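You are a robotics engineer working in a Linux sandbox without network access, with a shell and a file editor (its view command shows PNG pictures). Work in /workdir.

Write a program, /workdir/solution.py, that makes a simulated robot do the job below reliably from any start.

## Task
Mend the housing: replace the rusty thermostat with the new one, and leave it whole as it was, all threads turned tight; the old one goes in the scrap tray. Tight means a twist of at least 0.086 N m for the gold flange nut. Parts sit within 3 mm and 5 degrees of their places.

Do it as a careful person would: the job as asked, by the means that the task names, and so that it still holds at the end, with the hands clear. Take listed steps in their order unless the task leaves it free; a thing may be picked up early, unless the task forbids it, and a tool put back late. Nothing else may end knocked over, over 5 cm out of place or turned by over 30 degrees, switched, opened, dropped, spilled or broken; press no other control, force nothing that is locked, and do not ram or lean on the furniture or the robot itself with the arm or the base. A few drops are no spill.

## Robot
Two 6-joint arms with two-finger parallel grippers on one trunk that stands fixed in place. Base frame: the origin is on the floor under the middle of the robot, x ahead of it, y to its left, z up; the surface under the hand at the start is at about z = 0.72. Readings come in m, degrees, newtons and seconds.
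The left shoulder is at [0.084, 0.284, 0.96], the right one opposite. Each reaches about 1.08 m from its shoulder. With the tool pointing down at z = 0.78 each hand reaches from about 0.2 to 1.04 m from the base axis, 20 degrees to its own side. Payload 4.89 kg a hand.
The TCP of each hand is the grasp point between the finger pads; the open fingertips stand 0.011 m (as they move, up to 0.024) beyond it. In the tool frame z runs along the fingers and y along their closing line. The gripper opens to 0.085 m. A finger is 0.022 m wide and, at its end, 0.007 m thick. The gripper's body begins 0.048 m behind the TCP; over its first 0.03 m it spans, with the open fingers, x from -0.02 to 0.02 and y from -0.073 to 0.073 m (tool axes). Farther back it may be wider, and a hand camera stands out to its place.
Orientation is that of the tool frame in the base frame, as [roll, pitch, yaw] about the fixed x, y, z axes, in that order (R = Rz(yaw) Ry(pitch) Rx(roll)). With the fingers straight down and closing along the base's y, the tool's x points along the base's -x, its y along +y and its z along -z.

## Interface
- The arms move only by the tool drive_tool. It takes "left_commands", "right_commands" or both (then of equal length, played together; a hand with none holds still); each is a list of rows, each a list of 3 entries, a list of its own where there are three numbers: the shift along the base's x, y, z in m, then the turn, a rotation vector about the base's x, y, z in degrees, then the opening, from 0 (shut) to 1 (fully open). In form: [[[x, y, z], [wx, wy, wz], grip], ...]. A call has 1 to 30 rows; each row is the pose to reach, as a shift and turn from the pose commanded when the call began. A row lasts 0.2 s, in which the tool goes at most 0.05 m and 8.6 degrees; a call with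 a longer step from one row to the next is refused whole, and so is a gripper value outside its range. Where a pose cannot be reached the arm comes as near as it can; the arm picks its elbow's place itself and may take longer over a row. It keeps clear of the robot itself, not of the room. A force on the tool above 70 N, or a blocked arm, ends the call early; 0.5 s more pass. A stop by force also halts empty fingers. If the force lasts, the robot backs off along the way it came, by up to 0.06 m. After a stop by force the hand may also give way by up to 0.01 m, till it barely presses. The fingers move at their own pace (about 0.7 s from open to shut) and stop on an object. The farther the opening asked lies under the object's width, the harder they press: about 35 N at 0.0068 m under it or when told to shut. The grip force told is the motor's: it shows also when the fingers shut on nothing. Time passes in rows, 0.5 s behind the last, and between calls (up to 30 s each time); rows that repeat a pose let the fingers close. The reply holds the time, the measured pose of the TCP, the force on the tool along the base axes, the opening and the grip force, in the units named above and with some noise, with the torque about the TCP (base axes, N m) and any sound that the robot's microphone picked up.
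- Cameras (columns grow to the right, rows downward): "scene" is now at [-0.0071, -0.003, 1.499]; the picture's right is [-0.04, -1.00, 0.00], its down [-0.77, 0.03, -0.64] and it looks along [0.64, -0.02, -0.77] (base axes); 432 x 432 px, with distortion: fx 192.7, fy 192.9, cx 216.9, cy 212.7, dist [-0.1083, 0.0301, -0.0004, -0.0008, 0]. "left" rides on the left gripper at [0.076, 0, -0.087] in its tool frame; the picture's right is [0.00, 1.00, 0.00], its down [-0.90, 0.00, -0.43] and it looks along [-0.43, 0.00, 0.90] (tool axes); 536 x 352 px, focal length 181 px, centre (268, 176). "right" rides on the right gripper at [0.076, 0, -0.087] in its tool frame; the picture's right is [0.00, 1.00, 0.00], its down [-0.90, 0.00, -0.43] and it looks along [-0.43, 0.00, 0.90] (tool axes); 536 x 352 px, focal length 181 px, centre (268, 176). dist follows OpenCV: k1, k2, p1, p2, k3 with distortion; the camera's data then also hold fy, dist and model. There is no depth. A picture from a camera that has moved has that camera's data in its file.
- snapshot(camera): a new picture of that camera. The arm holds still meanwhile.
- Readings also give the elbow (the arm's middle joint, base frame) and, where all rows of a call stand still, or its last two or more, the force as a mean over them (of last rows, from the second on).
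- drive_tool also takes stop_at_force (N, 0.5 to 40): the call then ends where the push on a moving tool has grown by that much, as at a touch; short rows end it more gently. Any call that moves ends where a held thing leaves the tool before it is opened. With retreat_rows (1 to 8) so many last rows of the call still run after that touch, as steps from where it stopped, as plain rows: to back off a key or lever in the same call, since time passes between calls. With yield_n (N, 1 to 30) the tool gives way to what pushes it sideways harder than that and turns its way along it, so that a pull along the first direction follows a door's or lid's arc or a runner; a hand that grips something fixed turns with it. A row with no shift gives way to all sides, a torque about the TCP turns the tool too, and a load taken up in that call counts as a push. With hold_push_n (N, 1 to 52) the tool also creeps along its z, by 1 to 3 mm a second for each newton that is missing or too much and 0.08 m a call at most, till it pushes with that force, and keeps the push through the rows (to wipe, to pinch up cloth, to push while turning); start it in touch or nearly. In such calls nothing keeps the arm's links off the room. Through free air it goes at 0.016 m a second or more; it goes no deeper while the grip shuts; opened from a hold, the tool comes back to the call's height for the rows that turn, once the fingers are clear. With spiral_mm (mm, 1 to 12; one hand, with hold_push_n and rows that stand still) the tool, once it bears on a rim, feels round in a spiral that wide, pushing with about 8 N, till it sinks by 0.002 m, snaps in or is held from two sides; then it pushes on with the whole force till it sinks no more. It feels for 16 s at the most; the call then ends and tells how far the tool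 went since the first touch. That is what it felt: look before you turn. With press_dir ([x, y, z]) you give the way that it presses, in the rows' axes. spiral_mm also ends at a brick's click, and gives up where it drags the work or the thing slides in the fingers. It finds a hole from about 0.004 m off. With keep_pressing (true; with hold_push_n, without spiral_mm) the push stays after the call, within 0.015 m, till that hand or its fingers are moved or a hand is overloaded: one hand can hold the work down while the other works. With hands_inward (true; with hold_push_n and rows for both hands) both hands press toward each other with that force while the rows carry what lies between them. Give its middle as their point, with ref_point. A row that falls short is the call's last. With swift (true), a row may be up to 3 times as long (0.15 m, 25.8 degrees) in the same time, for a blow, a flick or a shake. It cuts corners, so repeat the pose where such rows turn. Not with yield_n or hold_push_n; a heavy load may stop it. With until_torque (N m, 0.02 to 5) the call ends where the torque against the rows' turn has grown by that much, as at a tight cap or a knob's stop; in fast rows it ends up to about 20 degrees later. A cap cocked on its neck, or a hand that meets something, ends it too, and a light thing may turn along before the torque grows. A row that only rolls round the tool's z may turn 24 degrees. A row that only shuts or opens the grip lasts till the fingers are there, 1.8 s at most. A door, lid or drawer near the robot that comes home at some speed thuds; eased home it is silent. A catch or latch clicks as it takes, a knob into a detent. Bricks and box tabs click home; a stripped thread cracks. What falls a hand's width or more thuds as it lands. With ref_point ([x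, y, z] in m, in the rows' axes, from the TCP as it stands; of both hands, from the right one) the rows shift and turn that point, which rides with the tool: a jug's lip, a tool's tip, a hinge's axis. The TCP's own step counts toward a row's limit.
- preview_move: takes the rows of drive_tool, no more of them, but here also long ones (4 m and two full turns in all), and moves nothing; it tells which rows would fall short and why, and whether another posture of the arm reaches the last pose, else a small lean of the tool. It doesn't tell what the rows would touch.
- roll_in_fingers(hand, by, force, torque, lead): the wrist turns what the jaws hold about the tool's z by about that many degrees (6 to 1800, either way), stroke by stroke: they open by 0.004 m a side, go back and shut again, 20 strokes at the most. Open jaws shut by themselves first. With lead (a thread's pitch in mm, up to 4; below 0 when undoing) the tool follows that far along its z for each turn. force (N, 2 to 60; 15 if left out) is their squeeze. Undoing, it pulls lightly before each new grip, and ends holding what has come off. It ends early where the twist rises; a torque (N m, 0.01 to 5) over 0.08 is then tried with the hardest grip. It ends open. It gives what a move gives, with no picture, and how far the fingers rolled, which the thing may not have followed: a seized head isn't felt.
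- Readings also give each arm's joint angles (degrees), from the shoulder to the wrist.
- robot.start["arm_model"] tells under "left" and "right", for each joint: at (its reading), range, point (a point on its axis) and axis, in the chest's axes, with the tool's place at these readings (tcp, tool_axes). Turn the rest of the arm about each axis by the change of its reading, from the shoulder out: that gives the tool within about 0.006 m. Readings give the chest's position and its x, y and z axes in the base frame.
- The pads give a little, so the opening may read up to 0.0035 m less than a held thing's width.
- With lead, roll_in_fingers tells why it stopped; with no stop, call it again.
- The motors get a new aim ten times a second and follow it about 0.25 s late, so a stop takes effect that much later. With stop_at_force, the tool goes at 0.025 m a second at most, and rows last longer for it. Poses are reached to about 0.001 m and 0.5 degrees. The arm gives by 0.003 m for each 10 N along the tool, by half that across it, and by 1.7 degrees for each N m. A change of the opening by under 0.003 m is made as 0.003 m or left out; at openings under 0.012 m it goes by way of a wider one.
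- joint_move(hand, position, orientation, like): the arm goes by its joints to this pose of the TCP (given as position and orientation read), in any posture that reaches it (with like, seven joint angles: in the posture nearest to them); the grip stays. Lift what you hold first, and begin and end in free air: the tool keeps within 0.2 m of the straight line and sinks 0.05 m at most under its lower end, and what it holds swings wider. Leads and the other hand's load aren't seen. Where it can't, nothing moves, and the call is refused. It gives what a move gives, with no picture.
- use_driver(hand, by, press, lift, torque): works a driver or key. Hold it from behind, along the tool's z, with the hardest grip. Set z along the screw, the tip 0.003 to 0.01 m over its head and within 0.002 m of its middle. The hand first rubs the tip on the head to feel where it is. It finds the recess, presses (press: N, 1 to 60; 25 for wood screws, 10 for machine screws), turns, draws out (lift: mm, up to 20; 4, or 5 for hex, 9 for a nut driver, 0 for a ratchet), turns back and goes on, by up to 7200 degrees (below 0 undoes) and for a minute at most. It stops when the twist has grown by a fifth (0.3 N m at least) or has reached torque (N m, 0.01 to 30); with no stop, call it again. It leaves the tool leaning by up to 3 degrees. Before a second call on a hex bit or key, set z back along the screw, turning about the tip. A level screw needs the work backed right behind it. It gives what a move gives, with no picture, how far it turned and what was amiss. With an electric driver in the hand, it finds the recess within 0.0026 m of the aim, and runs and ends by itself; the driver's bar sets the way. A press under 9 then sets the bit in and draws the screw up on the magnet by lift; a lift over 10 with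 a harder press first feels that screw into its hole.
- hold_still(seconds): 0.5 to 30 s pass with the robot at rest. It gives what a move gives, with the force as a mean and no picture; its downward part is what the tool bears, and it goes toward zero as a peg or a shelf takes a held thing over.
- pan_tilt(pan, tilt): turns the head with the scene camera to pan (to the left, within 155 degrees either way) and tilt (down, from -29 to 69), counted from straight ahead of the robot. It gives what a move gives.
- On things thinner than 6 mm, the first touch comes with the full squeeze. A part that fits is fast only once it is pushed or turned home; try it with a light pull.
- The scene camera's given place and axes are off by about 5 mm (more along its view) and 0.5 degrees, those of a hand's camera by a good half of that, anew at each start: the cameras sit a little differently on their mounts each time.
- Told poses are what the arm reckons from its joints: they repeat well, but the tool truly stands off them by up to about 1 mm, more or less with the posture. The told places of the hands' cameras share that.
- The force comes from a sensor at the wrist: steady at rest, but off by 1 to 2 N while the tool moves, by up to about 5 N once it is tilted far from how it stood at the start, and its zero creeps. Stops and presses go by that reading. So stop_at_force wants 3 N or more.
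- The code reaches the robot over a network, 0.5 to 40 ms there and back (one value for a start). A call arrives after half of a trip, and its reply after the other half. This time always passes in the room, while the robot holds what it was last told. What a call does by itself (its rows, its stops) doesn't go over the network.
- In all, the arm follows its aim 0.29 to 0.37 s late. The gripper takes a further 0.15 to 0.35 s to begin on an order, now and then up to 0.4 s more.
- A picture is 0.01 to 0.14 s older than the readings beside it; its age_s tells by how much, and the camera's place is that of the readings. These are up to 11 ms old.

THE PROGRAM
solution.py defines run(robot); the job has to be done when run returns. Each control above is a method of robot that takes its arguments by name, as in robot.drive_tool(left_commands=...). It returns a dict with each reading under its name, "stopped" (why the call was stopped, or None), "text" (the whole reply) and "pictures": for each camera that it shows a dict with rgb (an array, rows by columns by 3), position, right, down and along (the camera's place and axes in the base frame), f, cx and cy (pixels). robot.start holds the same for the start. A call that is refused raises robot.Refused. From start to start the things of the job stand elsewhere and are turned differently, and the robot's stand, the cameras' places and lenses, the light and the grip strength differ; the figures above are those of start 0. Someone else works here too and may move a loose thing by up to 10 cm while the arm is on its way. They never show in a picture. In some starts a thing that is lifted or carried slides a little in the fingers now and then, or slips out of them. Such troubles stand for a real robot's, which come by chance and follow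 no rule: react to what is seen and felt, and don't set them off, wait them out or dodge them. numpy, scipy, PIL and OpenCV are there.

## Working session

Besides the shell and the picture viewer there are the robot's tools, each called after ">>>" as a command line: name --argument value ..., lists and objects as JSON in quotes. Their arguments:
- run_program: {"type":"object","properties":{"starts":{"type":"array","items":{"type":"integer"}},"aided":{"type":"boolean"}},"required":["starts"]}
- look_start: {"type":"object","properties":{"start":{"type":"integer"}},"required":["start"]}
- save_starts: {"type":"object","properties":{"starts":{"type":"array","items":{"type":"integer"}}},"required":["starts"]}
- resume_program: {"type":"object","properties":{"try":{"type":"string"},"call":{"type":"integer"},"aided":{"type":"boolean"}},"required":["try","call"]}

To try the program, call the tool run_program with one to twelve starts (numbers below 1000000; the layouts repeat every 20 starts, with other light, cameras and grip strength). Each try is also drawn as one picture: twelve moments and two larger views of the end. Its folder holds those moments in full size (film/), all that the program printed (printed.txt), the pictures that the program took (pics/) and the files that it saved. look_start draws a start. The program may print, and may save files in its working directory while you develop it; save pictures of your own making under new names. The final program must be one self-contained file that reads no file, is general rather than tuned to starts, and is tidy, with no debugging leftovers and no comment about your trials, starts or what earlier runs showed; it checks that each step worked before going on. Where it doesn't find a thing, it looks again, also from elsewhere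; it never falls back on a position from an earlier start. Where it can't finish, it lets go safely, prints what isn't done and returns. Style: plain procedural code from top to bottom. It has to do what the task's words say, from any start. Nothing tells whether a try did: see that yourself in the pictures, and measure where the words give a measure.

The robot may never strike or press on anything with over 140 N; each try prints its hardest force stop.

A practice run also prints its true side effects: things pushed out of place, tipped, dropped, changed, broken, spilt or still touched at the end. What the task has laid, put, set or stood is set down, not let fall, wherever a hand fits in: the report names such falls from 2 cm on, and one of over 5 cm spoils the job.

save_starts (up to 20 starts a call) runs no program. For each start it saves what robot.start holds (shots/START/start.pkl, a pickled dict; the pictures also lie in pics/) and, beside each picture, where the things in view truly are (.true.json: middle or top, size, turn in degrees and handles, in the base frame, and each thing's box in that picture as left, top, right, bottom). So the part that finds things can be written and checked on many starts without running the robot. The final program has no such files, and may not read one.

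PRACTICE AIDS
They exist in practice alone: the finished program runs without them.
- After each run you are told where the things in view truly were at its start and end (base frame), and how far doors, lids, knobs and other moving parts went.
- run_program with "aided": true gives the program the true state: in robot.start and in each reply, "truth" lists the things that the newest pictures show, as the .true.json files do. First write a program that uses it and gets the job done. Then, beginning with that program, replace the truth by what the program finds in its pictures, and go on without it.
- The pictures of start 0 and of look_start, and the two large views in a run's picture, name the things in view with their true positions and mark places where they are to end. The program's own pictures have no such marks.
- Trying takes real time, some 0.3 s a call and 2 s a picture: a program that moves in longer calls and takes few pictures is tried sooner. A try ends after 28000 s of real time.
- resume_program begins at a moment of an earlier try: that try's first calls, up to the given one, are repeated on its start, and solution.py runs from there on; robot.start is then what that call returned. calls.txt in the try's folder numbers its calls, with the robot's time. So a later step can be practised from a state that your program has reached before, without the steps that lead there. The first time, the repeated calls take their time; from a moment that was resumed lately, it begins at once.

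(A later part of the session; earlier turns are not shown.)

View /workdir/pics/m_scene0.png

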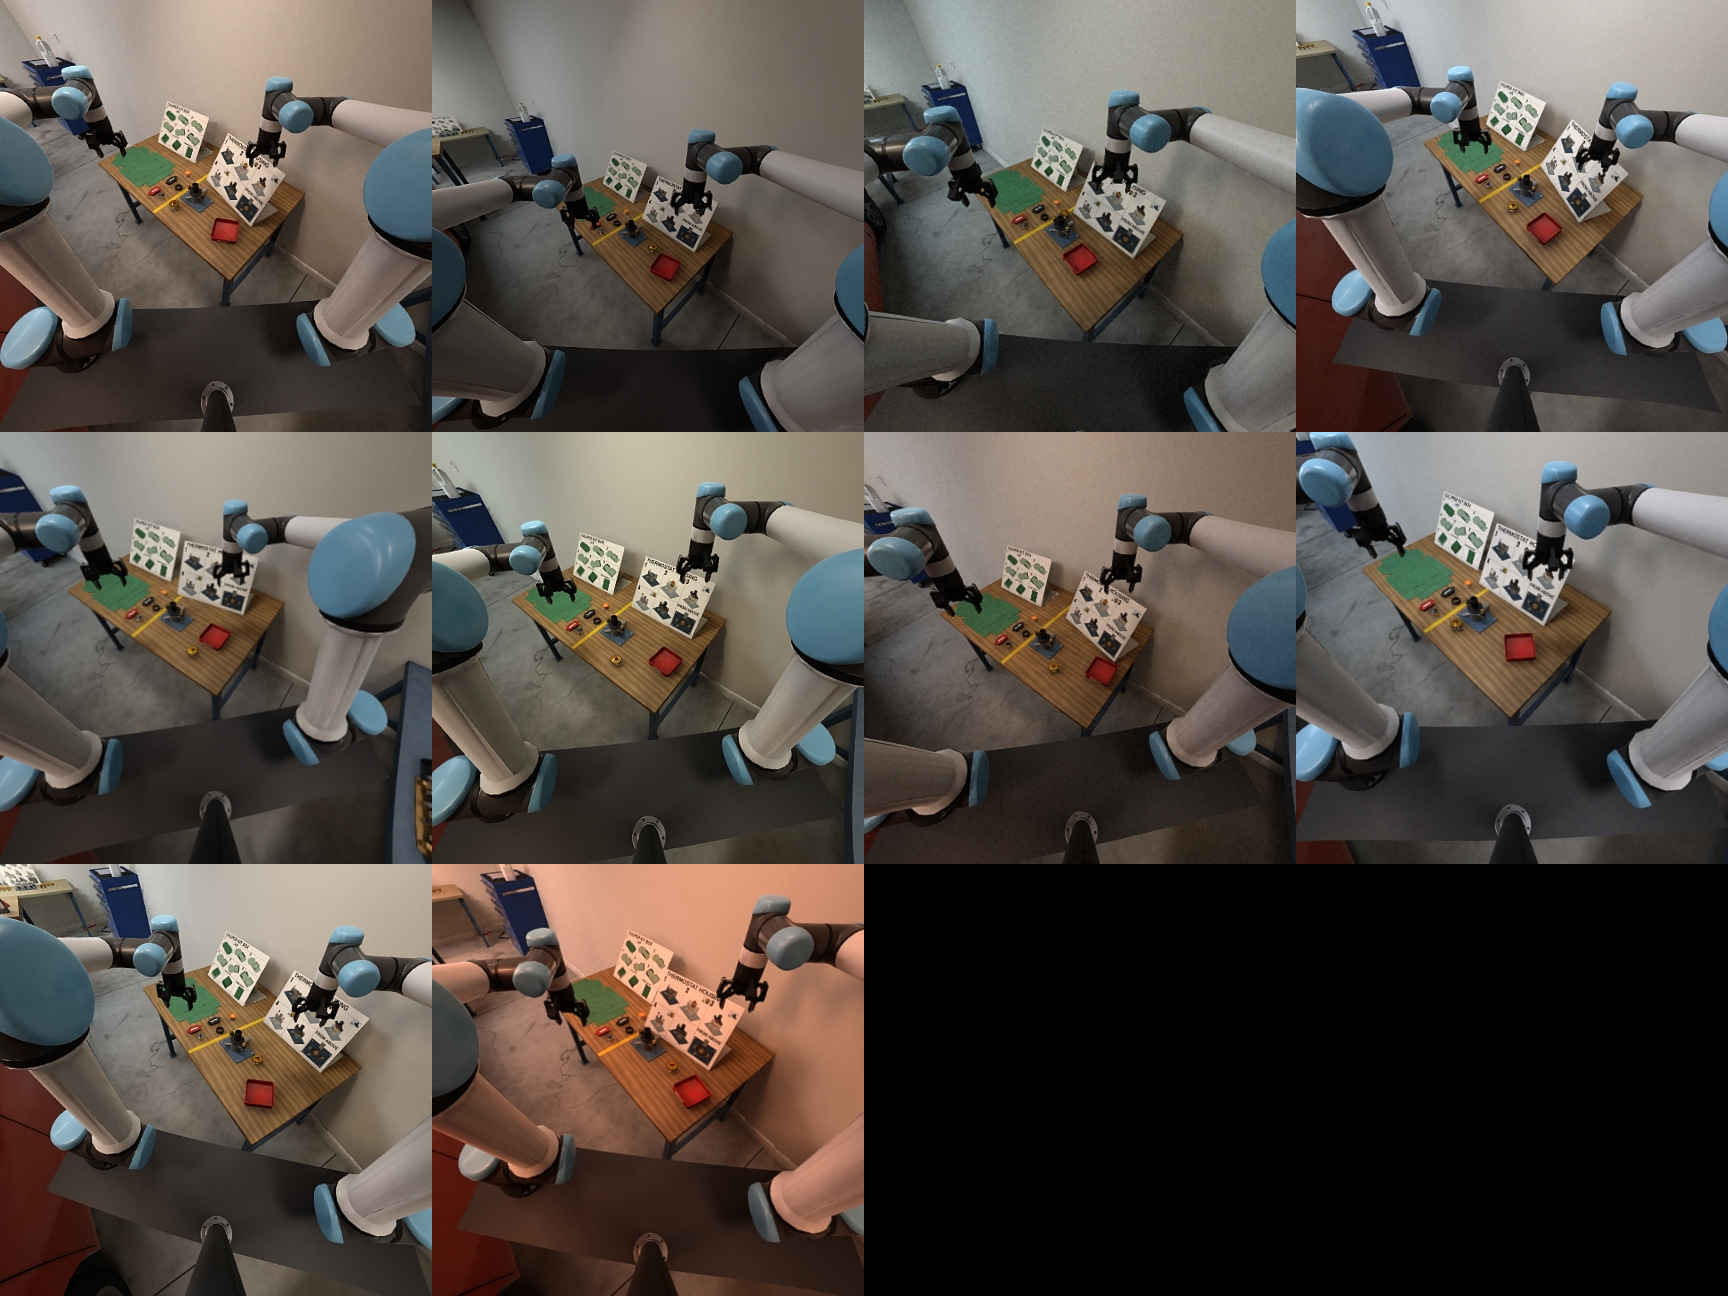

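```bash
cd /workdir; mkdir -p dev; cat > dev/lib.py <<'E'
import numpy as np, cv2, pickle
from scipy.spatial.transform import Rotation as Rot
S={}
def down(yaw): return Rot.from_euler('z',yaw,degrees=True).as_matrix()@np.diag([-1.,1,-1])
def pose(h):
    r=S['r']; return np.array(r[h+'_position'],float), Rot.from_euler('xyz',r[h+'_orientation'],degrees=True).as_matrix()
def note(r):
    S['r']=r; return r
def show(h,tag=''):
    r=S['r']; print(tag,'t',r['time'],'p',r[h+'_position'],'o',r[h+'_orientation'],'F',r[h+'_contact_force'],'T',r[h+'_ft_torque'],'w',r[h+'_grip_width'],'g',r[h+'_grip_force'],'j',r[h+'_joint angles'],'stop',r['stopped'])
def move(robot,h,p=None,R=None,g=None,step=0.04,turn=8,hold=0,**kw):
    p0,R0=pose(h)
    p=p0 if p is None else np.array(p,float); R=R0 if R is None else R
    if g is not None: S[h+'g']=g
    g=S.get(h+'g',1.0)
    d=p-p0; w=Rot.from_matrix(R@R0.T).as_rotvec(degrees=True)
    n=max(1,int(np.ceil(max(np.linalg.norm(d)/step,np.linalg.norm(w)/turn))))
    k=0
    while k<n:
        m=min(30-hold,n-k)
        rows=[[(d*(i+1)/n).tolist(),(w*(i+1)/n).tolist(),g] for i in range(m)]
        k+=m
        if k==n: rows+= [rows[-1]]*hold
        r=note(robot.drive_tool(**{h+'_commands':rows},**kw))
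        if r['stopped']: print('STOP',r['stopped']); break
    return r
def snap(robot,c,name=None):
    r=robot.snapshot(camera=c); p=r['pictures'][c]
    if name:
        cv2.imwrite(name+'.png',p['rgb'][:,:,::-1]); pickle.dump((p,{k:v for k,v in r.items() if k!='pictures'}),open(name+'.pkl','wb'))
    return p
CAM=np.array([0.076,0,-0.087]); AL=np.array([-0.4303,0,0.9027])
def cam_pose(target,dist,yaw,pitch):
    # pitch: camera's looking angle from straight down
    R=Rot.from_euler('z',yaw,degrees=True).as_matrix()@Rot.from_euler('y',-(pitch-25.5),degrees=True).as_matrix()@np.diag([-1.,1,-1])
    c=np.array(target)-dist*(R@AL)
    return c-R@CAM,R
def truth(r,name):
    return [t for t in r.get('truth',[]) if t['name']==name and 'centre' in t]
E
cat > dev/e1.py <<'E'
def run(robot):
    note(robot.start)
    print(robot.start['truth'] if not isinstance(robot.start['truth'],list) else len(robot.start['truth']))
    L=np.array([0.775,-0.166,0.853]); H=np.array([0.739,0.077,0.80]); T=np.array([0.692,0.193,0.745])
    move(robot,'right',[0.45,-0.45,1.1]); show('right')
    ax=np.array([-0.857,-0.515,0])
    move(robot,'left',[0.65,0.1,1.07],down(-59)); show('left')
    for i,(s,dz,dist) in enumerate([(0,0,0.30),(-0.1,0.05,0.22),(0,0.05,0.22),(0.1,0.05,0.22)]):
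        p,R=cam_pose(L+ax*s+[0,0,dz],dist,-59,58)
        print(p)
        move(robot,'left',p,R); show('left'); snap(robot,'left',f'leaf{i}')
    move(robot,'left',[0.65,0.1,1.0],down(-45))
    for i,(yaw,pitch,dist) in enumerate([(-45,25.5,0.18),(-45,0,0.18),(-45,50,0.17),(-90,50,0.17),(45,50,0.17),(0,25.5,0.18)]):
        p,R=cam_pose(H,dist,yaw,pitch); print(p)
        move(robot,'left',p,R); show('left'); snap(robot,'left',f'hous{i}')
    for i,(yaw,pitch,dist) in enumerate([(0,25.5,0.17),(-45,25.5,0.16),(-45,55,0.17)]):
        p,R=cam_pose(T,dist,yaw,pitch); print(p)
        move(robot,'left',p,R); show('left'); snap(robot,'left',f'th{i}')
    print(S['r']['text'])
E
cat dev/lib.py dev/e1.py > solution.py
```

```text
(no output)
```

>>> run_program --starts '[0]' --aided true

```text
start 0: the program ran to its end; ended at 31 s after 29 calls; force stops 0; side effects: none; picture: runs/002_start0/film.png
truly, at the start (base frame, m): new thermostat middle [0.692, 0.193, 0.745], turned 22.0 degrees; coolant outlet middle [0.739, 0.077, 0.809], turned -135.0 degrees; gold flange nut middle [0.774, 0.112, 0.799], turned -135.0 degrees; gold flange nut middle [0.704, 0.042, 0.799], turned -135.0 degrees; scrap tray top [0.52, -0.064, 0.724], turned -104.0 degrees; leaflet middle [0.775, -0.166, 0.853], turned -149.0 degrees; scrap tray middle [0.52, -0.064, 0.735], turned -104.0 degrees; piston middle [0.762, 0.27, 0.733], turned 135.0 degrees; inner pad middle [0.815, 0.322, 0.728], turned -45.0 degrees; green box left front ear middle [0.891, 0.435, 0.721], turned to -0.0 degrees (shut 90.0, open 0.0); dust boot middle [0.841, 0.186, 0.728], turned 135.0 degrees; outer pad middle [0.903, 0.234, 0.728], turned -43.0 degrees; green box inner wall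 middle [0.943, 0.309, 0.721], turned to -0.0 degrees (shut 90.0, open 0.0)
truly, at the end (base frame, m): new thermostat middle [0.692, 0.193, 0.745], turned 22.0 degrees; coolant outlet middle [0.739, 0.077, 0.809], turned -135.0 degrees; gold flange nut middle [0.774, 0.112, 0.799], turned -135.0 degrees; gold flange nut middle [0.704, 0.042, 0.799], turned -135.0 degrees; scrap tray top [0.52, -0.064, 0.724], turned -104.0 degrees; piston middle [0.762, 0.27, 0.733], turned 135.0 degrees; dust boot middle [0.841, 0.186, 0.728], turned 135.0 degrees; inner pad middle [0.815, 0.322, 0.728], turned -45.0 degrees; outer pad middle [0.903, 0.234, 0.728], turned -43.0 degrees; green box inner wall middle [0.943, 0.309, 0.721], turned to -0.0 degrees (shut 90.0, open 0.0); grease tub middle [0.955, 0.137, 0.732], turned -135.0 degrees; green box left front ear middle [0.891, 0.435, 0.721], turned to -0.0 degrees (shut 90.0, open 0.0); green box wall top middle [0.962, 0.328, 0.721], turned to -0.0 degrees (shut 90.0, open 0.0); scrap tray middle [0.52, -0.064, 0.735], turned -104.0 degrees; green box front wall middle [0.981, 0.348, 0.721], turned to -0.0 degrees (shut 90.0, open 0.0); leaflet middle [0.775, -0.166, 0.853], turned -149.0 degrees
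truly, parts that move: green box left front ear turns from 90 (shut) to 0 (open) degrees: -0 at the start, -0 to -0 on the way, -0 at the end; green box inner wall turns from 90 (shut) to 0 (open) degrees: -0 at the start, -0 to -0 on the way, -0 at the end; green box wall top turns from 90 (shut) to 0 (open) degrees: -0 at the start, -0 to -0 on the way, -0 at the end; green box front wall turns from 90 (shut) to 0 (open) degrees: -0 at the start, -0 to -0 on the way, -0 at the end; green box right front ear turns from 90 (shut) to 0 (open) degrees: -0 at the start, -0 to -0 on the way, -0 at the end
 70.7, 113.4, 90.2, -28.6] stop None
[0.76105127 0.05494873 0.86875852]
 t 15.7 p [0.7608, 0.0544, 0.8686] o [179.5, -25.5, 135.2] F [-0.8, 0.0, 0.1] T [-0.03, -0.1, -0.01] w 0.0852 g 0.2 j [21.0, 68.7, 0.0, 19.5, 64.8, 100.5, -21.7] stop None
[0.72134523 0.09465477 0.86165658]
 t 17.8 p [0.7212, 0.0958, 0.8622] o [-179.8, 24.5, 134.9] F [0.5, -0.4, 0.1] T [0.1, 0.04, 0.01] w 0.0852 g 0.0 j [11.1, 34.9, 0.0, 96.9, 152.4, 76.4, -31.5] stop None
[0.739      0.10196762 0.86165658]
 t 19.6 p [0.7392, 0.1016, 0.8615] o [179.8, 24.4, 90.2] F [-0.1, -1.5, 0.4] T [0.25, -0.03, 0.03] w 0.0852 g 0.1 j [7.0, 39.5, 0.0, 83.3, 126.3, 65.8, -82.0] stop None
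[0.72134523 0.05934523 0.86165658]
 t 23.7 p [0.7213, 0.0589, 0.8618] o [-179.7, 24.7, -135.3] F [-0.5, 1.7, -0.1] T [-0.23, -0.04, -0.08] w 0.0852 g 0.1 j [25.7, 42.4, 0.0, 79.6, 131.0, 113.0, 68.5] stop None
[0.737546 0.077    0.875486]
 t 25.8 p [0.7371, 0.0772, 0.8755] o [-180.0, -0.2, 180.0] F [-0.4, -0.7, 0.2] T [0.11, -0.07, 0.01] w 0.0852 g 0.0 j [16.7, 42.6, 0.0, 70.6, 113.1, 90.0, 16.7] stop None
[0.694849 0.193    0.811459]
 t 27.3 p [0.695, 0.1929, 0.8117] o [179.9, 0.2, -179.8] F [-0.3, -0.4, 0.0] T [0.07, -0.04, 0.01] w 0.0852 g 0.1 j [8.3, 36.9, 0.0, 92.0, 129.1, 90.1, 8.4] stop None
[0.69705723 0.18794277 0.802432  ]
 t 29.2 p [0.6971, 0.1876, 0.8022] o [179.9, 0.0, 135.0] F [-0.4, -0.1, 0.2] T [0.01, -0.07, 0.01] w 0.0852 g 0.1 j [8.7, 38.2, 0.0, 91.4, 129.7, 90.1, -36.4] stop None
[0.67061261 0.21438739 0.80424588]
 t 30.7 p [0.6706, 0.2145, 0.8039] o [179.8, 29.5, 135.0] F [-0.1, 0.2, 1.1] T [0.04, 0.02, -0.01] w 0.0852 g 0.2 j [-1.4, 33.0, 0.0, 116.6, 171.1, 69.2, -42.4] stop None
time: 30.7
left_position: [0.6706, 0.2145, 0.8039]
left_orientation: [179.8, 29.5, 135.0]
left_contact_force: [-0.1, 0.2, 1.1]
left_ft_torque: [0.04, 0.02, -0.01]
left_grip_width: 0.0852
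left_grip_force: 0.2
left_joint angles: [-1.4, 33.0, 0.0, 116.6, 171.1, 69.2, -42.4]
left_elbow: [0.292, 0.4191, 1.3159]
right_position: [0.4499, -0.4497, 1.0998]
right_orientation: [-180.0, 0.0, -179.9]
right_contact_force: [-0.8, 0.4, -1.1]
right_ft_torque: [-0.06, -0.13, -0.01]
right_grip_width: 0.0852
right_grip_force: 0.0
right_joint angles: [-24.4, -16.9, 0.0, 110.6, 93.6, 90.0, -24.5]
right_elbow: [-0.05, -0.3629, 1.3669]
left joints allow a turn about the tool's z of: [130.0, -210.0]
chest position: [0.0002, 0.0001, 0.9601]
chest axes: [[1.0, 0.0001, 0.0], [-0.0001, 1.0, -0.0001], [0.0, 0.0001, 1.0]]
head pan, tilt: [-2.2, 50.3]
```

```bash
cd /workdir; ls runs/002_start0 runs/002_start0/*/ | head -80; cat > dev/mont.py <<'E'
import sys,cv2,numpy as np
# mont.py out cols scale [x0 y0 x1 y1] files...
out,cols,sc=sys.argv[1],int(sys.argv[2]),float(sys.argv[3]); a=sys.argv[4:]
box=None
if a[0].isdigit(): box=list(map(int,a[:4])); a=a[4:]
ims=[]
for f in a:
    im=cv2.imread(f)
    if box: im=im[box[1]:box[3],box[0]:box[2]]
    im=cv2.resize(im,None,fx=sc,fy=sc,interpolation=cv2.INTER_CUBIC)
    cv2.putText(im,'/'.join(f.split('/')[-3:]).replace('runs/','').replace('pics/',''),(3,14),0,0.45,(0,255,255),1)
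    ims.append(im)
h=max(i.shape[0] for i in ims); w=max(i.shape[1] for i in ims)
M=np.zeros((h*((len(ims)+cols-1)//cols),w*cols,3),np.uint8)
for k,i in enumerate(ims): M[k//cols*h:k//cols*h+i.shape[0],k%cols*w:k%cols*w+i.shape[1]]=i
cv2.imwrite(out,M)
E
R=runs/002_start0; python3 dev/mont.py pics/a.png 2 1.8 $R/leaf*.png;  python3 dev/mont.py pics/b.png 3 2.6 148 66 388 286 $R/hous*.png;  python3 dev/mont.py pics/c.png 3 4 198 106 338 246 $R/th*.png
```

```text
runs/002_start0:
calls.txt
film
film.png
hous0.pkl
hous0.png
hous1.pkl
hous1.png
hous2.pkl
hous2.png
hous3.pkl
hous3.png
hous4.pkl
hous4.png
hous5.pkl
hous5.png
leaf0.pkl
leaf0.png
leaf1.pkl
leaf1.png
leaf2.pkl
leaf2.png
leaf3.pkl
leaf3.png
pics
printed.txt
solution.py
th0.pkl
th0.png
th1.pkl
th1.png
th2.pkl
th2.png

runs/002_start0/film/:
00_0s.png
01_6s.png
02_6s.png
03_13s.png
04_13s.png
05_18s.png
06_18s.png
07_24s.png
08_24s.png
09_29s.png
10_29s.png
11_31s.png

runs/002_start0/pics/:
000_left.json
000_left.png
000_right.json
000_right.png
000_scene.json
000_scene.png
005_left.json
005_left.png
007_left.json
007_left.png
009_left.json
009_left.png
011_left.json
011_left.png
015_left.json
015_left.png
017_left.json
017_left.png
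020_left.json
020_left.png
022_left.json
022_left.png
025_left.json
025_left.png
027_left.json
027_left.png
029_left.json
029_left.png
032_left.json
032_left.png
034_left.json
```

View /workdir/pics/a.png

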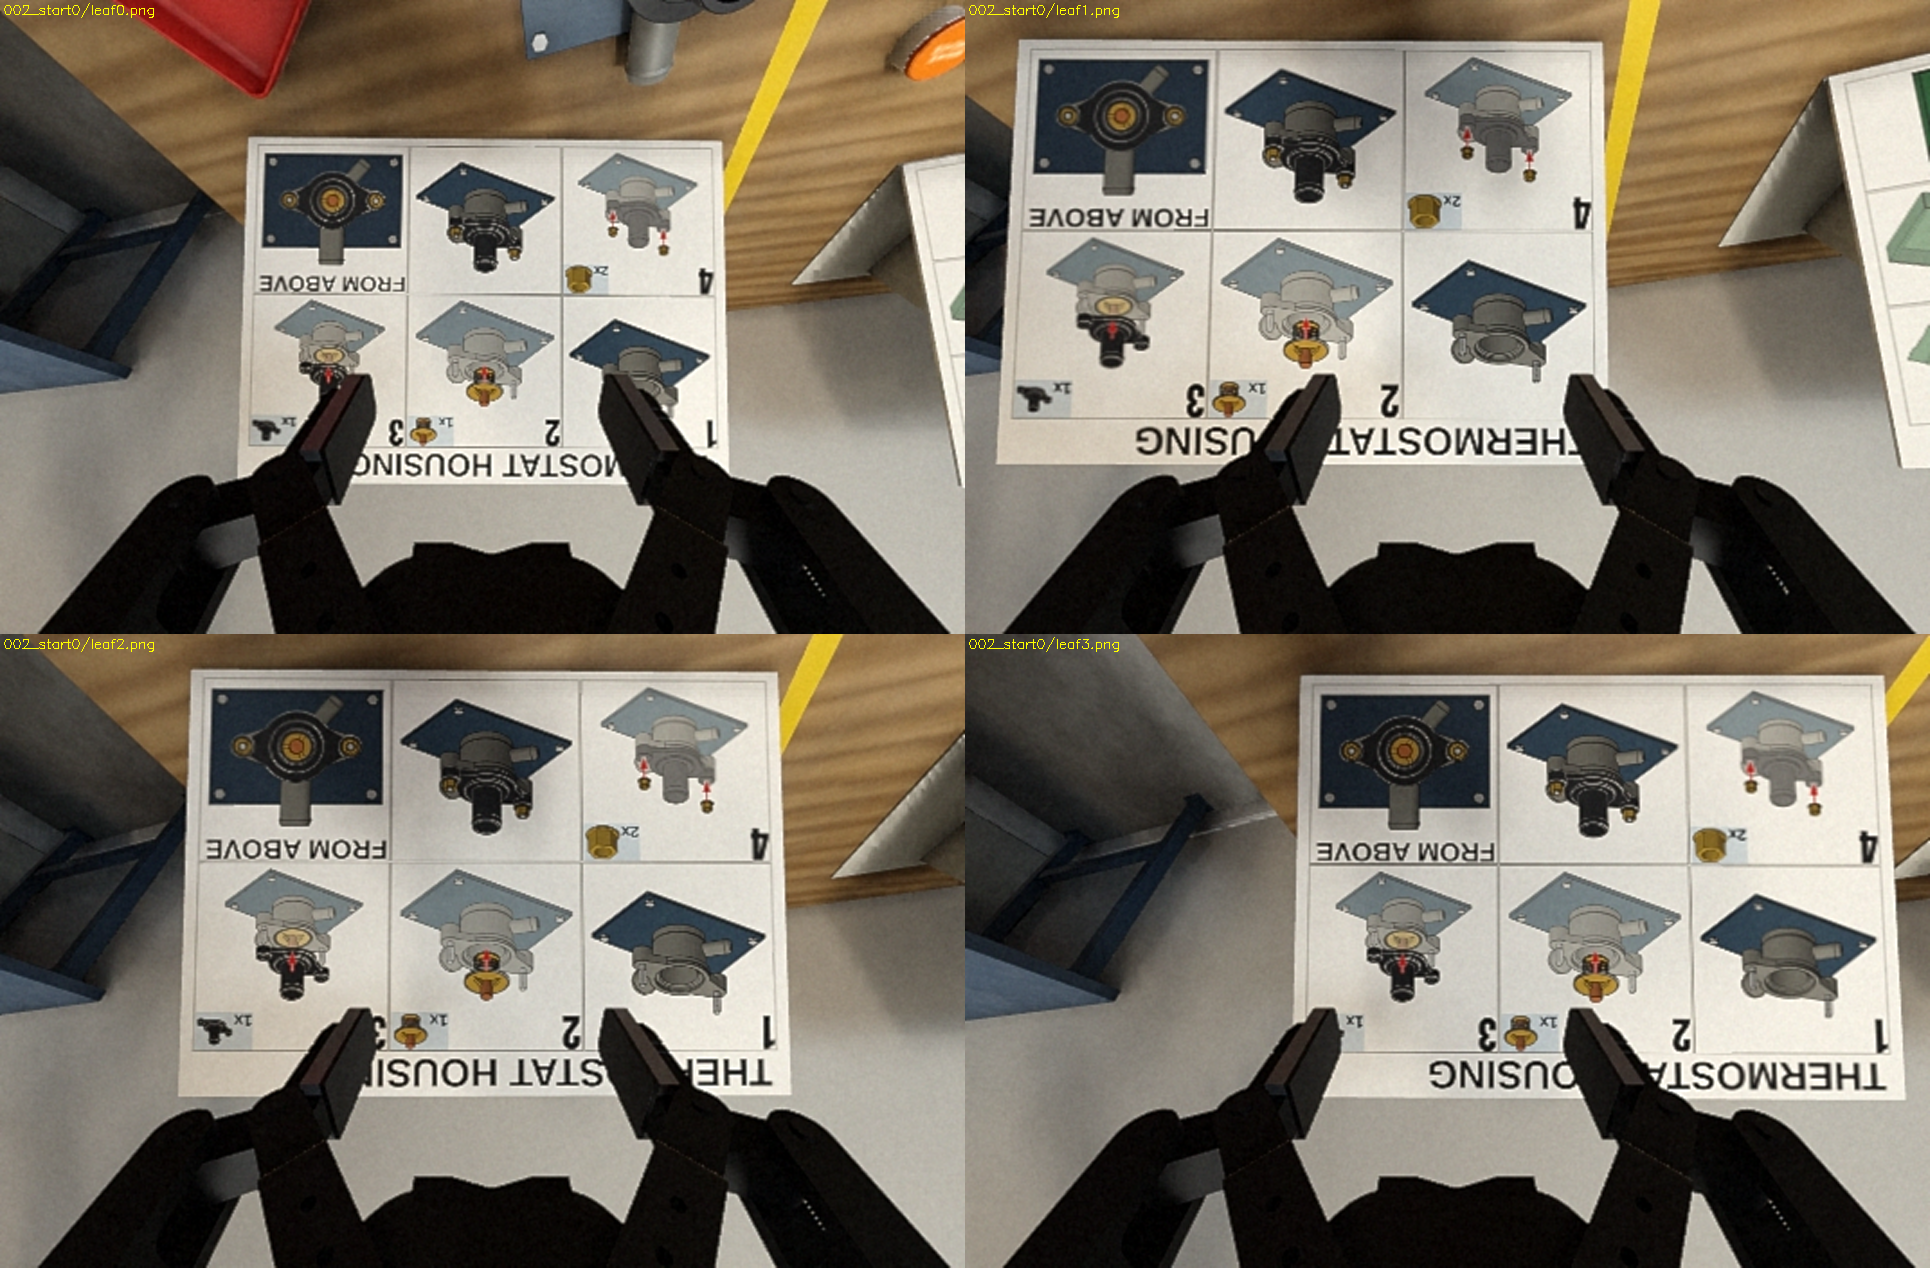

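View /workdir/pics/b.png

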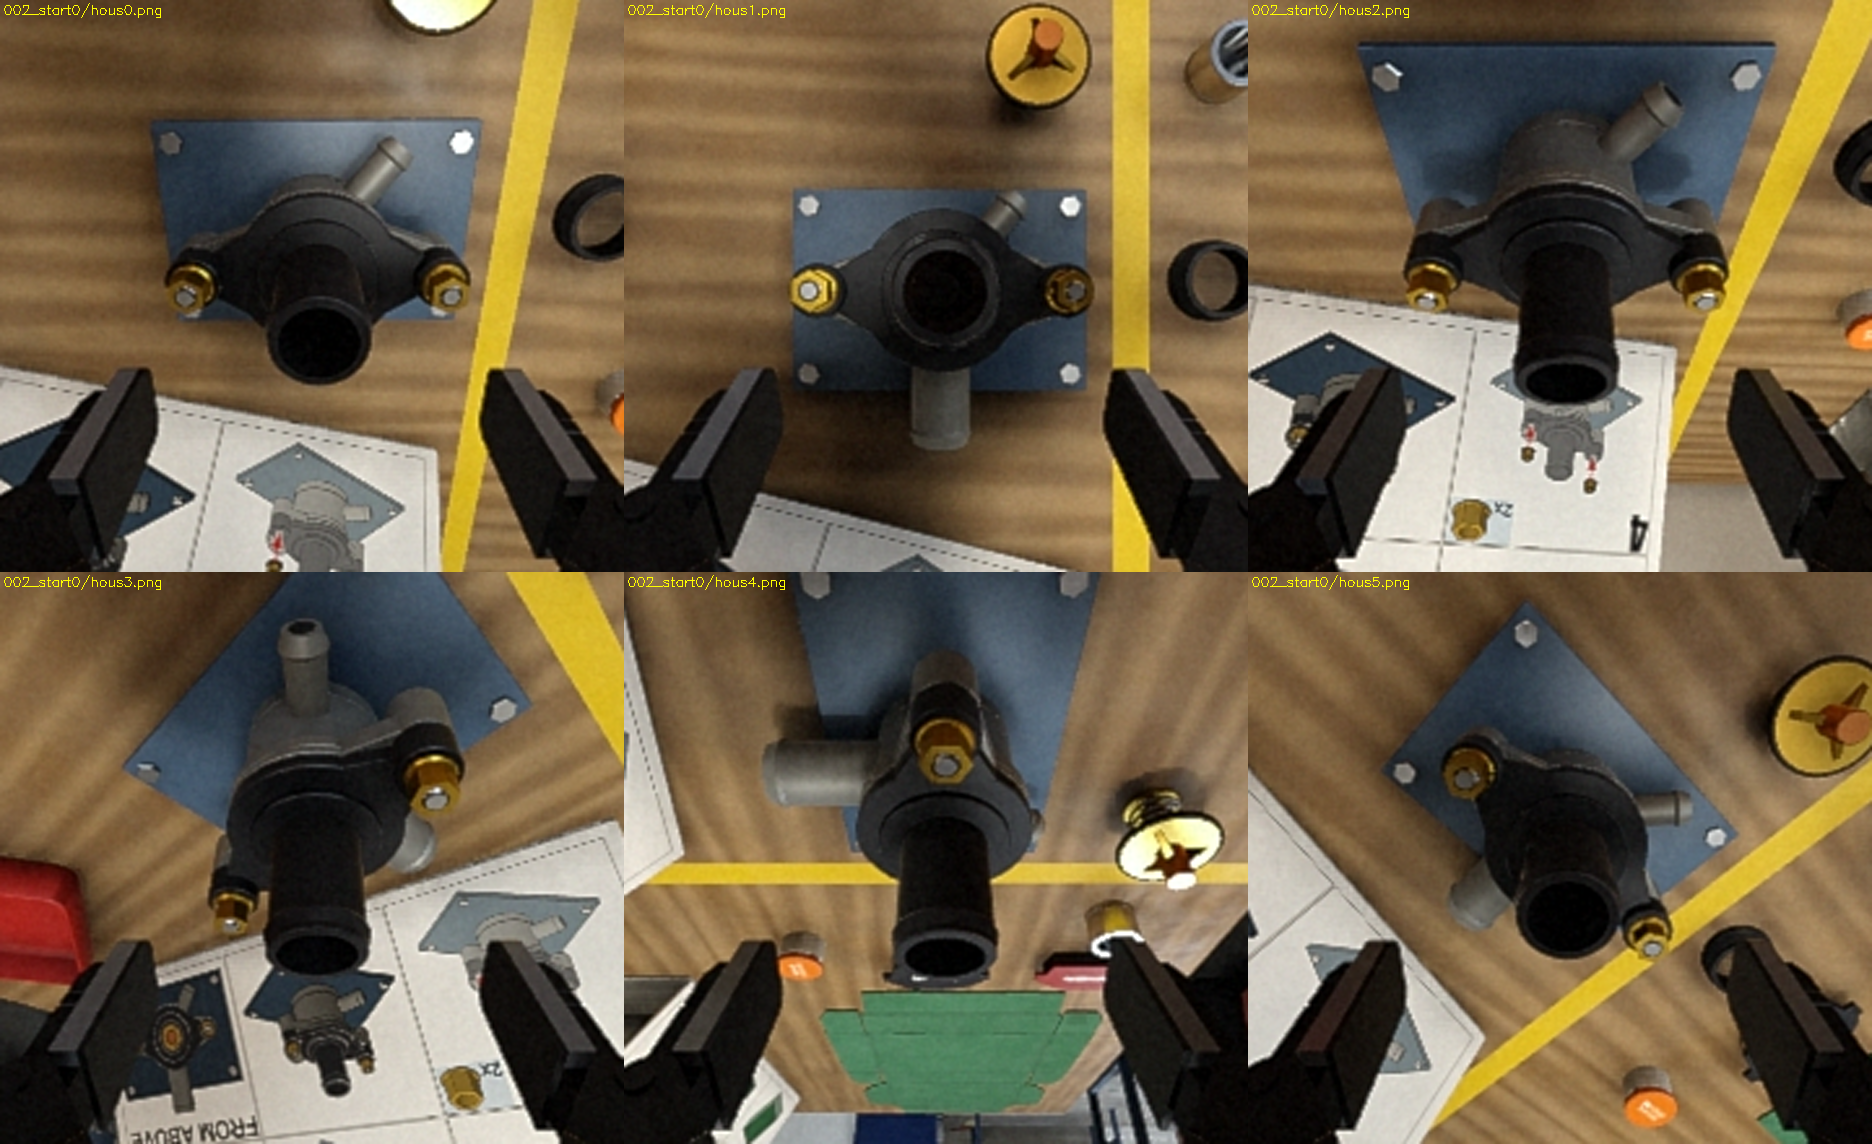

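View /workdir/pics/c.png

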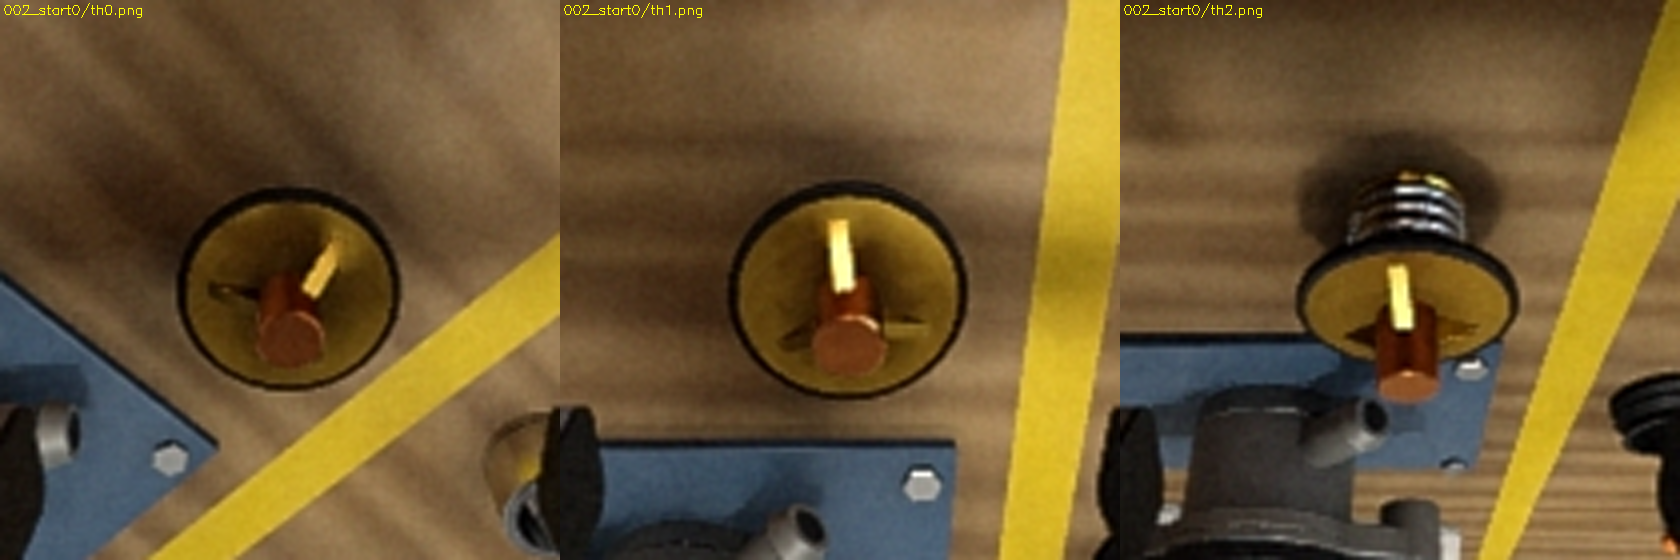

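```bash
cd /workdir; cat > dev/e2.py <<'E'
def tr(r):
    for t in r.get('truth',[]):
        if 'centre' in t and any(k in t['name'] for k in('nut','therm','outlet')): print('    T',t['name'],t['centre'],t['yaw'],t['tilt'],t['foot_top_z'])
def txt(r):
    print('   >>',[l for l in r['text'].split('\n') if not l.startswith(('left_','right_','chest','head','time'))])
def run(robot):
    note(robot.start)
    move(robot,'right',[0.45,-0.45,1.1])
    move(robot,'left',[0.60,0.10,0.85],down(45))
    for w in (0.0,0.014,0.022,0.032,0.05,0.085):
        move(robot,'left',[0.60,0.10,0.752],down(45),g=w/0.085,hold=4); show('left',f'w{w}')
        snap(robot,'left',f'grip{int(w*1000)}')
        r=move(robot,'left',[0.60,0.10,0.72],step=0.002,stop_at_force=3); show('left','touch')
    move(robot,'left',[0.60,0.10,0.88],down(45),g=0.026/0.085)
    N=np.array([0.7036,0.0417,0])
    move(robot,'left',N+[0,0,0.87],down(45));move(robot,'left',N+[0,0,0.84],down(45)); show('left'); snap(robot,'left','n0')
    move(robot,'left',N+[0,0,0.8215],down(45),step=0.004,stop_at_force=5); show('left'); snap(robot,'left','n1')
    move(robot,'left',g=0.0,hold=5); show('left'); snap(robot,'left','n2')
    for i in range(6):
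        r=note(robot.roll_in_fingers(hand='left',by=-360,force=30,lead=-1.25)); show('left','roll'); txt(r)
        r=robot.snapshot(camera='left'); tr(r)
        if 'off' in S['r']['text']: break
E
cat dev/lib.py dev/e2.py > solution.py
```

```text
(no output)
```

>>> run_program --starts '[0]' --aided true

```text
start 0: the program ran to its end; ended at 249 s after 40 calls; force stops 0; side effects: none; picture: runs/003_start0/film.png
truly, at the start (base frame, m): new thermostat middle [0.692, 0.193, 0.745], turned 22.0 degrees; coolant outlet middle [0.739, 0.077, 0.809], turned -135.0 degrees; gold flange nut middle [0.774, 0.112, 0.799], turned -135.0 degrees; gold flange nut middle [0.704, 0.042, 0.799], turned -135.0 degrees; scrap tray top [0.52, -0.064, 0.724], turned -104.0 degrees; leaflet middle [0.775, -0.166, 0.853], turned -149.0 degrees; scrap tray middle [0.52, -0.064, 0.735], turned -104.0 degrees; piston middle [0.762, 0.27, 0.733], turned 135.0 degrees; inner pad middle [0.815, 0.322, 0.728], turned -45.0 degrees; green box left front ear middle [0.891, 0.435, 0.721], turned to -0.0 degrees (shut 90.0, open 0.0); dust boot middle [0.841, 0.186, 0.728], turned 135.0 degrees; outer pad middle [0.903, 0.234, 0.728], turned -43.0 degrees; green box inner wall middle [0.943, 0.309, 0.721], turned to -0.0 degrees (shut 90.0, open 0.0)
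truly, at the end (base frame, m): new thermostat middle [0.692, 0.193, 0.745], turned 22.0 degrees; coolant outlet middle [0.739, 0.077, 0.809], turned -135.0 degrees; gold flange nut middle [0.704, 0.042, 0.807], turned -135.0 degrees; scrap tray top [0.52, -0.064, 0.724], turned -104.0 degrees; leaflet middle [0.775, -0.166, 0.853], turned -149.0 degrees; dust boot middle [0.841, 0.186, 0.728], turned 135.0 degrees; scrap tray middle [0.52, -0.064, 0.735], turned -104.0 degrees; piston middle [0.762, 0.27, 0.733], turned 135.0 degrees; grease tub middle [0.955, 0.137, 0.732], turned -135.0 degrees; outer pad middle [0.903, 0.234, 0.728], turned -43.0 degrees; inner pad middle [0.815, 0.322, 0.728], turned -45.0 degrees; green box inner wall middle [0.943, 0.309, 0.721], turned to -0.0 degrees (shut 90.0, open 0.0); green box front wall middle [0.981, 0.348, 0.721], turned to -0.0 degrees (shut 90.0, open 0.0)
truly, parts that move: green box left front ear turns from 90 (shut) to 0 (open) degrees: -0 at the start, -0 to -0 on the way, -0 at the end; green box inner wall turns from 90 (shut) to 0 (open) degrees: -0 at the start, -0 to -0 on the way, -0 at the end; green box wall top turns from 90 (shut) to 0 (open) degrees: -0 at the start, -0 to -0 on the way, -0 at the end; green box front wall turns from 90 (shut) to 0 (open) degrees: -0 at the start, -0 to -0 on the way, -0 at the end; green box right front ear turns from 90 (shut) to 0 (open) degrees: -0 at the start, -0 to -0 on the way, -0 at the end
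0.8 p [0.704, 0.0423, 0.8232] o [-180.0, 0.5, -135.0] F [-0.4, -0.1, 0.0] T [0.01, -0.06, 0.02] w 0.0228 g 0.1 j [20.2, 44.2, 0.0, 76.4, 120.9, 90.5, 65.2] stop None
   >> ['fingers rolled: -360.0', 'strokes: 4']
    T new thermostat [0.692, 0.193, 0.745] 22.0 0 [0.72, 0.771]
    T coolant outlet [0.739, 0.077, 0.809] -135.0 0 [0.78, 0.838]
    T gold flange nut [0.704, 0.042, 0.801] -135.0 0 [0.795, 0.806]
roll t 106.9 p [0.7033, 0.0416, 0.8248] o [179.8, 0.9, -135.2] F [-0.4, -0.1, -0.1] T [0.02, -0.05, 0.0] w 0.0228 g 0.0 j [20.4, 44.2, 0.0, 76.3, 120.6, 90.9, 65.2] stop None
   >> ['fingers rolled: -360.0', 'strokes: 4']
    T new thermostat [0.692, 0.193, 0.745] 22.0 0 [0.72, 0.771]
    T coolant outlet [0.739, 0.077, 0.809] -135.0 0 [0.78, 0.838]
    T gold flange nut [0.704, 0.042, 0.802] -135.0 0 [0.796, 0.807]
roll t 142.5 p [0.7036, 0.0416, 0.8262] o [179.4, 1.2, -135.3] F [-0.3, 0.2, 0.6] T [-0.03, -0.05, 0.0] w 0.0228 g 0.1 j [20.5, 44.2, 0.0, 75.9, 120.1, 91.3, 65.3] stop None
   >> ['fingers rolled: -360.0', 'strokes: 4']
    T new thermostat [0.692, 0.193, 0.745] 22.0 0 [0.72, 0.771]
    T coolant outlet [0.739, 0.077, 0.809] -135.0 0 [0.78, 0.838]
    T gold flange nut [0.704, 0.042, 0.803] -135.0 0 [0.798, 0.809]
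roll t 177.7 p [0.7037, 0.0418, 0.828] o [179.1, 1.3, -135.3] F [0.2, 0.6, 0.1] T [-0.08, 0.04, 0.0] w 0.024 g 0.0 j [20.6, 44.2, 0.0, 75.5, 119.4, 91.6, 65.3] stop None
   >> ['fingers rolled: -360.0', 'strokes: 4']
    T new thermostat [0.692, 0.193, 0.745] 22.0 0 [0.72, 0.771]
    T coolant outlet [0.739, 0.077, 0.809] -135.0 0 [0.78, 0.838]
    T gold flange nut [0.704, 0.042, 0.804] -135.0 0 [0.799, 0.81]
roll t 213.2 p [0.704, 0.0419, 0.8299] o [178.5, 1.2, -135.1] F [-0.3, 0.4, 0.6] T [-0.07, -0.05, 0.01] w 0.0228 g 0.0 j [20.7, 44.4, 0.0, 74.7, 118.2, 91.7, 65.6] stop None
   >> ['fingers rolled: -360.0', 'strokes: 4']
    T new thermostat [0.692, 0.193, 0.745] 22.0 0 [0.72, 0.771]
    T coolant outlet [0.739, 0.077, 0.809] -135.0 0 [0.78, 0.838]
    T gold flange nut [0.704, 0.042, 0.806] -135.0 0 [0.8, 0.811]
roll t 249.1 p [0.7037, 0.0414, 0.8313] o [178.2, 1.2, -135.3] F [-0.7, 0.1, 0.8] T [-0.03, -0.09, 0.0] w 0.0228 g 0.1 j [20.7, 44.4, 0.0, 74.3, 117.6, 91.8, 65.4] stop None
   >> ['fingers rolled: -360.0', 'strokes: 4']
    T new thermostat [0.692, 0.193, 0.745] 22.0 0 [0.72, 0.771]
    T coolant outlet [0.739, 0.077, 0.809] -135.0 0 [0.78, 0.838]
    T gold flange nut [0.704, 0.042, 0.807] -135.0 0 [0.801, 0.812]
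```

```bash
cd /workdir; R=runs/003_start0; head -c 5500 $R/printed.txt | cut -c1-190; tail -20 $R/calls.txt | cut -c1-200;  python3 dev/mont.py pics/b.png 3 2.4 148 132 388 352 $R/n0.png $R/n1.png $R/n2.png $R/grip0.png $R/grip14.png $R/grip32.png
```

```text
w0.0 t 7.0 p [0.6005, 0.1, 0.7518] o [-179.9, 0.0, -134.9] F [-0.5, -0.3, 0.3] T [0.04, -0.07, 0.02] w 0.0 g 27.9 j [18.3, 38.1, 0.0, 102.1, 140.3, 89.9, 63.4] stop None
STOP stopped in row 7 (left hand): the force on the tool changed by as much as was asked; the commanded pose now lies on the row's line, as far along as the tool got
touch t 8.9 p [0.5998, 0.0999, 0.744] o [-179.9, 0.0, -134.9] F [-0.1, 0.0, 1.1] T [0.0, -0.01, 0.02] w 0.0 g 28.0 j [18.3, 38.9, 0.0, 102.2, 141.2, 89.9, 63.4] stop stopped in row 7 (left h
w0.014 t 10.5 p [0.5998, 0.0997, 0.7515] o [-179.9, 0.0, -134.9] F [-0.3, -0.5, -0.3] T [0.07, -0.06, 0.02] w 0.014 g 0.0 j [18.3, 38.1, 0.0, 102.2, 140.4, 89.9, 63.4] stop None
STOP stopped in row 6 (left hand): the force on the tool changed by as much as was asked; the commanded pose now lies on the row's line, as far along as the tool got
touch t 12.3 p [0.5998, 0.0998, 0.7441] o [-179.9, 0.0, -134.9] F [-0.2, 0.0, 0.9] T [-0.01, -0.04, 0.01] w 0.014 g 0.0 j [18.3, 38.8, 0.0, 102.2, 141.1, 90.0, 63.4] stop stopped in row 6 (l
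w0.022 t 14.0 p [0.6, 0.1004, 0.7522] o [-179.9, 0.0, -134.9] F [-0.5, -0.3, -0.4] T [0.05, -0.08, 0.01] w 0.022 g 0.1 j [18.3, 38.0, 0.0, 102.2, 140.3, 89.9, 63.4] stop None
STOP stopped in row 7 (left hand): the force on the tool changed by as much as was asked; the commanded pose now lies on the row's line, as far along as the tool got
touch t 15.9 p [0.6002, 0.1001, 0.744] o [-179.9, 0.0, -134.9] F [-0.5, -0.6, 0.6] T [0.08, -0.07, 0.03] w 0.022 g 0.0 j [18.3, 38.9, 0.0, 102.2, 141.1, 90.0, 63.4] stop stopped in row 7 (le
w0.032 t 17.5 p [0.6002, 0.1002, 0.7523] o [-179.9, 0.0, -134.9] F [-0.1, 0.1, -0.1] T [-0.02, 0.0, 0.01] w 0.032 g 0.0 j [18.3, 38.0, 0.0, 102.1, 140.2, 90.0, 63.4] stop None
STOP stopped in row 7 (left hand): the force on the tool changed by as much as was asked; the commanded pose now lies on the row's line, as far along as the tool got
touch t 19.5 p [0.6005, 0.1002, 0.7434] o [-180.0, 0.0, -134.9] F [-0.1, -0.7, 0.8] T [0.13, -0.02, 0.02] w 0.032 g 0.6 j [18.3, 39.0, 0.0, 102.1, 141.2, 90.0, 63.4] stop stopped in row 7 (l
w0.05 t 21.1 p [0.5993, 0.1003, 0.7515] o [-179.9, 0.0, -135.4] F [0.2, -0.2, -0.1] T [0.03, 0.03, 0.0] w 0.05 g 0.0 j [18.3, 38.0, 0.0, 102.3, 140.3, 90.0, 62.9] stop None
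STOP stopped in row 8 (left hand): the force on the tool changed by as much as was asked; the commanded pose now lies on the row's line, as far along as the tool got
touch t 23.3 p [0.5998, 0.1001, 0.7408] o [180.0, 0.0, -135.4] F [0.4, -0.3, 1.3] T [0.04, 0.03, 0.01] w 0.05 g 0.0 j [18.3, 39.2, 0.0, 102.2, 141.4, 90.0, 62.9] stop stopped in row 8 (left 
w0.085 t 24.9 p [0.5997, 0.1, 0.7524] o [-180.0, 0.0, -134.9] F [-0.5, -0.2, -0.4] T [0.02, -0.07, 0.01] w 0.0848 g 0.1 j [18.3, 38.0, 0.0, 102.2, 140.2, 90.0, 63.4] stop None
STOP stopped in row 13 (left hand): the force on the tool changed by as much as was asked; the commanded pose now lies on the row's line, as far along as the tool got
touch t 28.2 p [0.6004, 0.0997, 0.7309] o [-180.0, 0.0, -134.9] F [-0.1, -0.2, 0.8] T [0.01, -0.02, 0.03] w 0.0852 g 0.3 j [18.3, 40.3, 0.0, 102.2, 142.5, 90.0, 63.4] stop stopped in row 13 
 t 31.7 p [0.7032, 0.0419, 0.8397] o [-179.9, 0.1, -134.9] F [0.0, 0.2, 0.2] T [-0.04, 0.0, 0.02] w 0.0256 g 0.1 j [20.1, 43.0, 0.0, 75.8, 118.9, 90.1, 65.2] stop None
 t 33.4 p [0.7042, 0.042, 0.8216] o [-179.9, 0.1, -135.4] F [0.4, 0.5, 0.0] T [-0.08, 0.06, 0.03] w 0.0256 g 0.1 j [20.1, 44.4, 0.0, 76.3, 120.9, 90.1, 64.7] stop None
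 t 35.9 p [0.7037, 0.0423, 0.8218] o [180.0, 0.1, -135.4] F [-1.5, 2.0, 0.5] T [0.0, 0.1, 0.04] w 0.0148 g 34.6 j [20.1, 44.3, 0.0, 76.4, 120.8, 90.1, 64.7] stop None
roll t 70.8 p [0.704, 0.0423, 0.8232] o [-180.0, 0.5, -135.0] F [-0.4, -0.1, 0.0] T [0.01, -0.06, 0.02] w 0.0228 g 0.1 j [20.2, 44.2, 0.0, 76.4, 120.9, 90.5, 65.2] stop None
   >> ['fingers rolled: -360.0', 'strokes: 4']
    T new thermostat [0.692, 0.193, 0.745] 22.0 0 [0.72, 0.771]
    T coolant outlet [0.739, 0.077, 0.809] -135.0 0 [0.78, 0.838]
    T gold flange nut [0.704, 0.042, 0.801] -135.0 0 [0.795, 0.806]
roll t 106.9 p [0.7033, 0.0416, 0.8248] o [179.8, 0.9, -135.2] F [-0.4, -0.1, -0.1] T [0.02, -0.05, 0.0] w 0.0228 g 0.0 j [20.4, 44.2, 0.0, 76.3, 120.6, 90.9, 65.2] stop None
   >> ['fingers rolled: -360.0', 'strokes: 4']
    T new thermostat [0.692, 0.193, 0.745] 22.0 0 [0.72, 0.771]
    T coolant outlet [0.739, 0.077, 0.809] -135.0 0 [0.78, 0.838]
    T gold flange nut [0.704, 0.042, 0.802] -135.0 0 [0.796, 0.807]
roll t 142.5 p [0.7036, 0.0416, 0.8262] o [179.4, 1.2, -135.3] F [-0.3, 0.2, 0.6] T [-0.03, -0.05, 0.0] w 0.0228 g 0.1 j [20.5, 4
21 29.6 s drive_tool
22 30.9 s drive_tool
23 31.7 s drive_tool
24 31.7 s snapshot
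25 33.4 s drive_tool
26 33.4 s snapshot
27 35.9 s drive_tool
28 35.9 s snapshot
29 70.8 s roll_in_fingers
30 70.8 s snapshot
31 106.9 s roll_in_fingers
32 106.9 s snapshot
33 142.5 s roll_in_fingers
34 142.5 s snapshot
35 177.7 s roll_in_fingers
36 177.8 s snapshot
37 213.2 s roll_in_fingers
38 213.2 s snapshot
39 249.1 s roll_in_fingers
40 249.1 s snapshot
```

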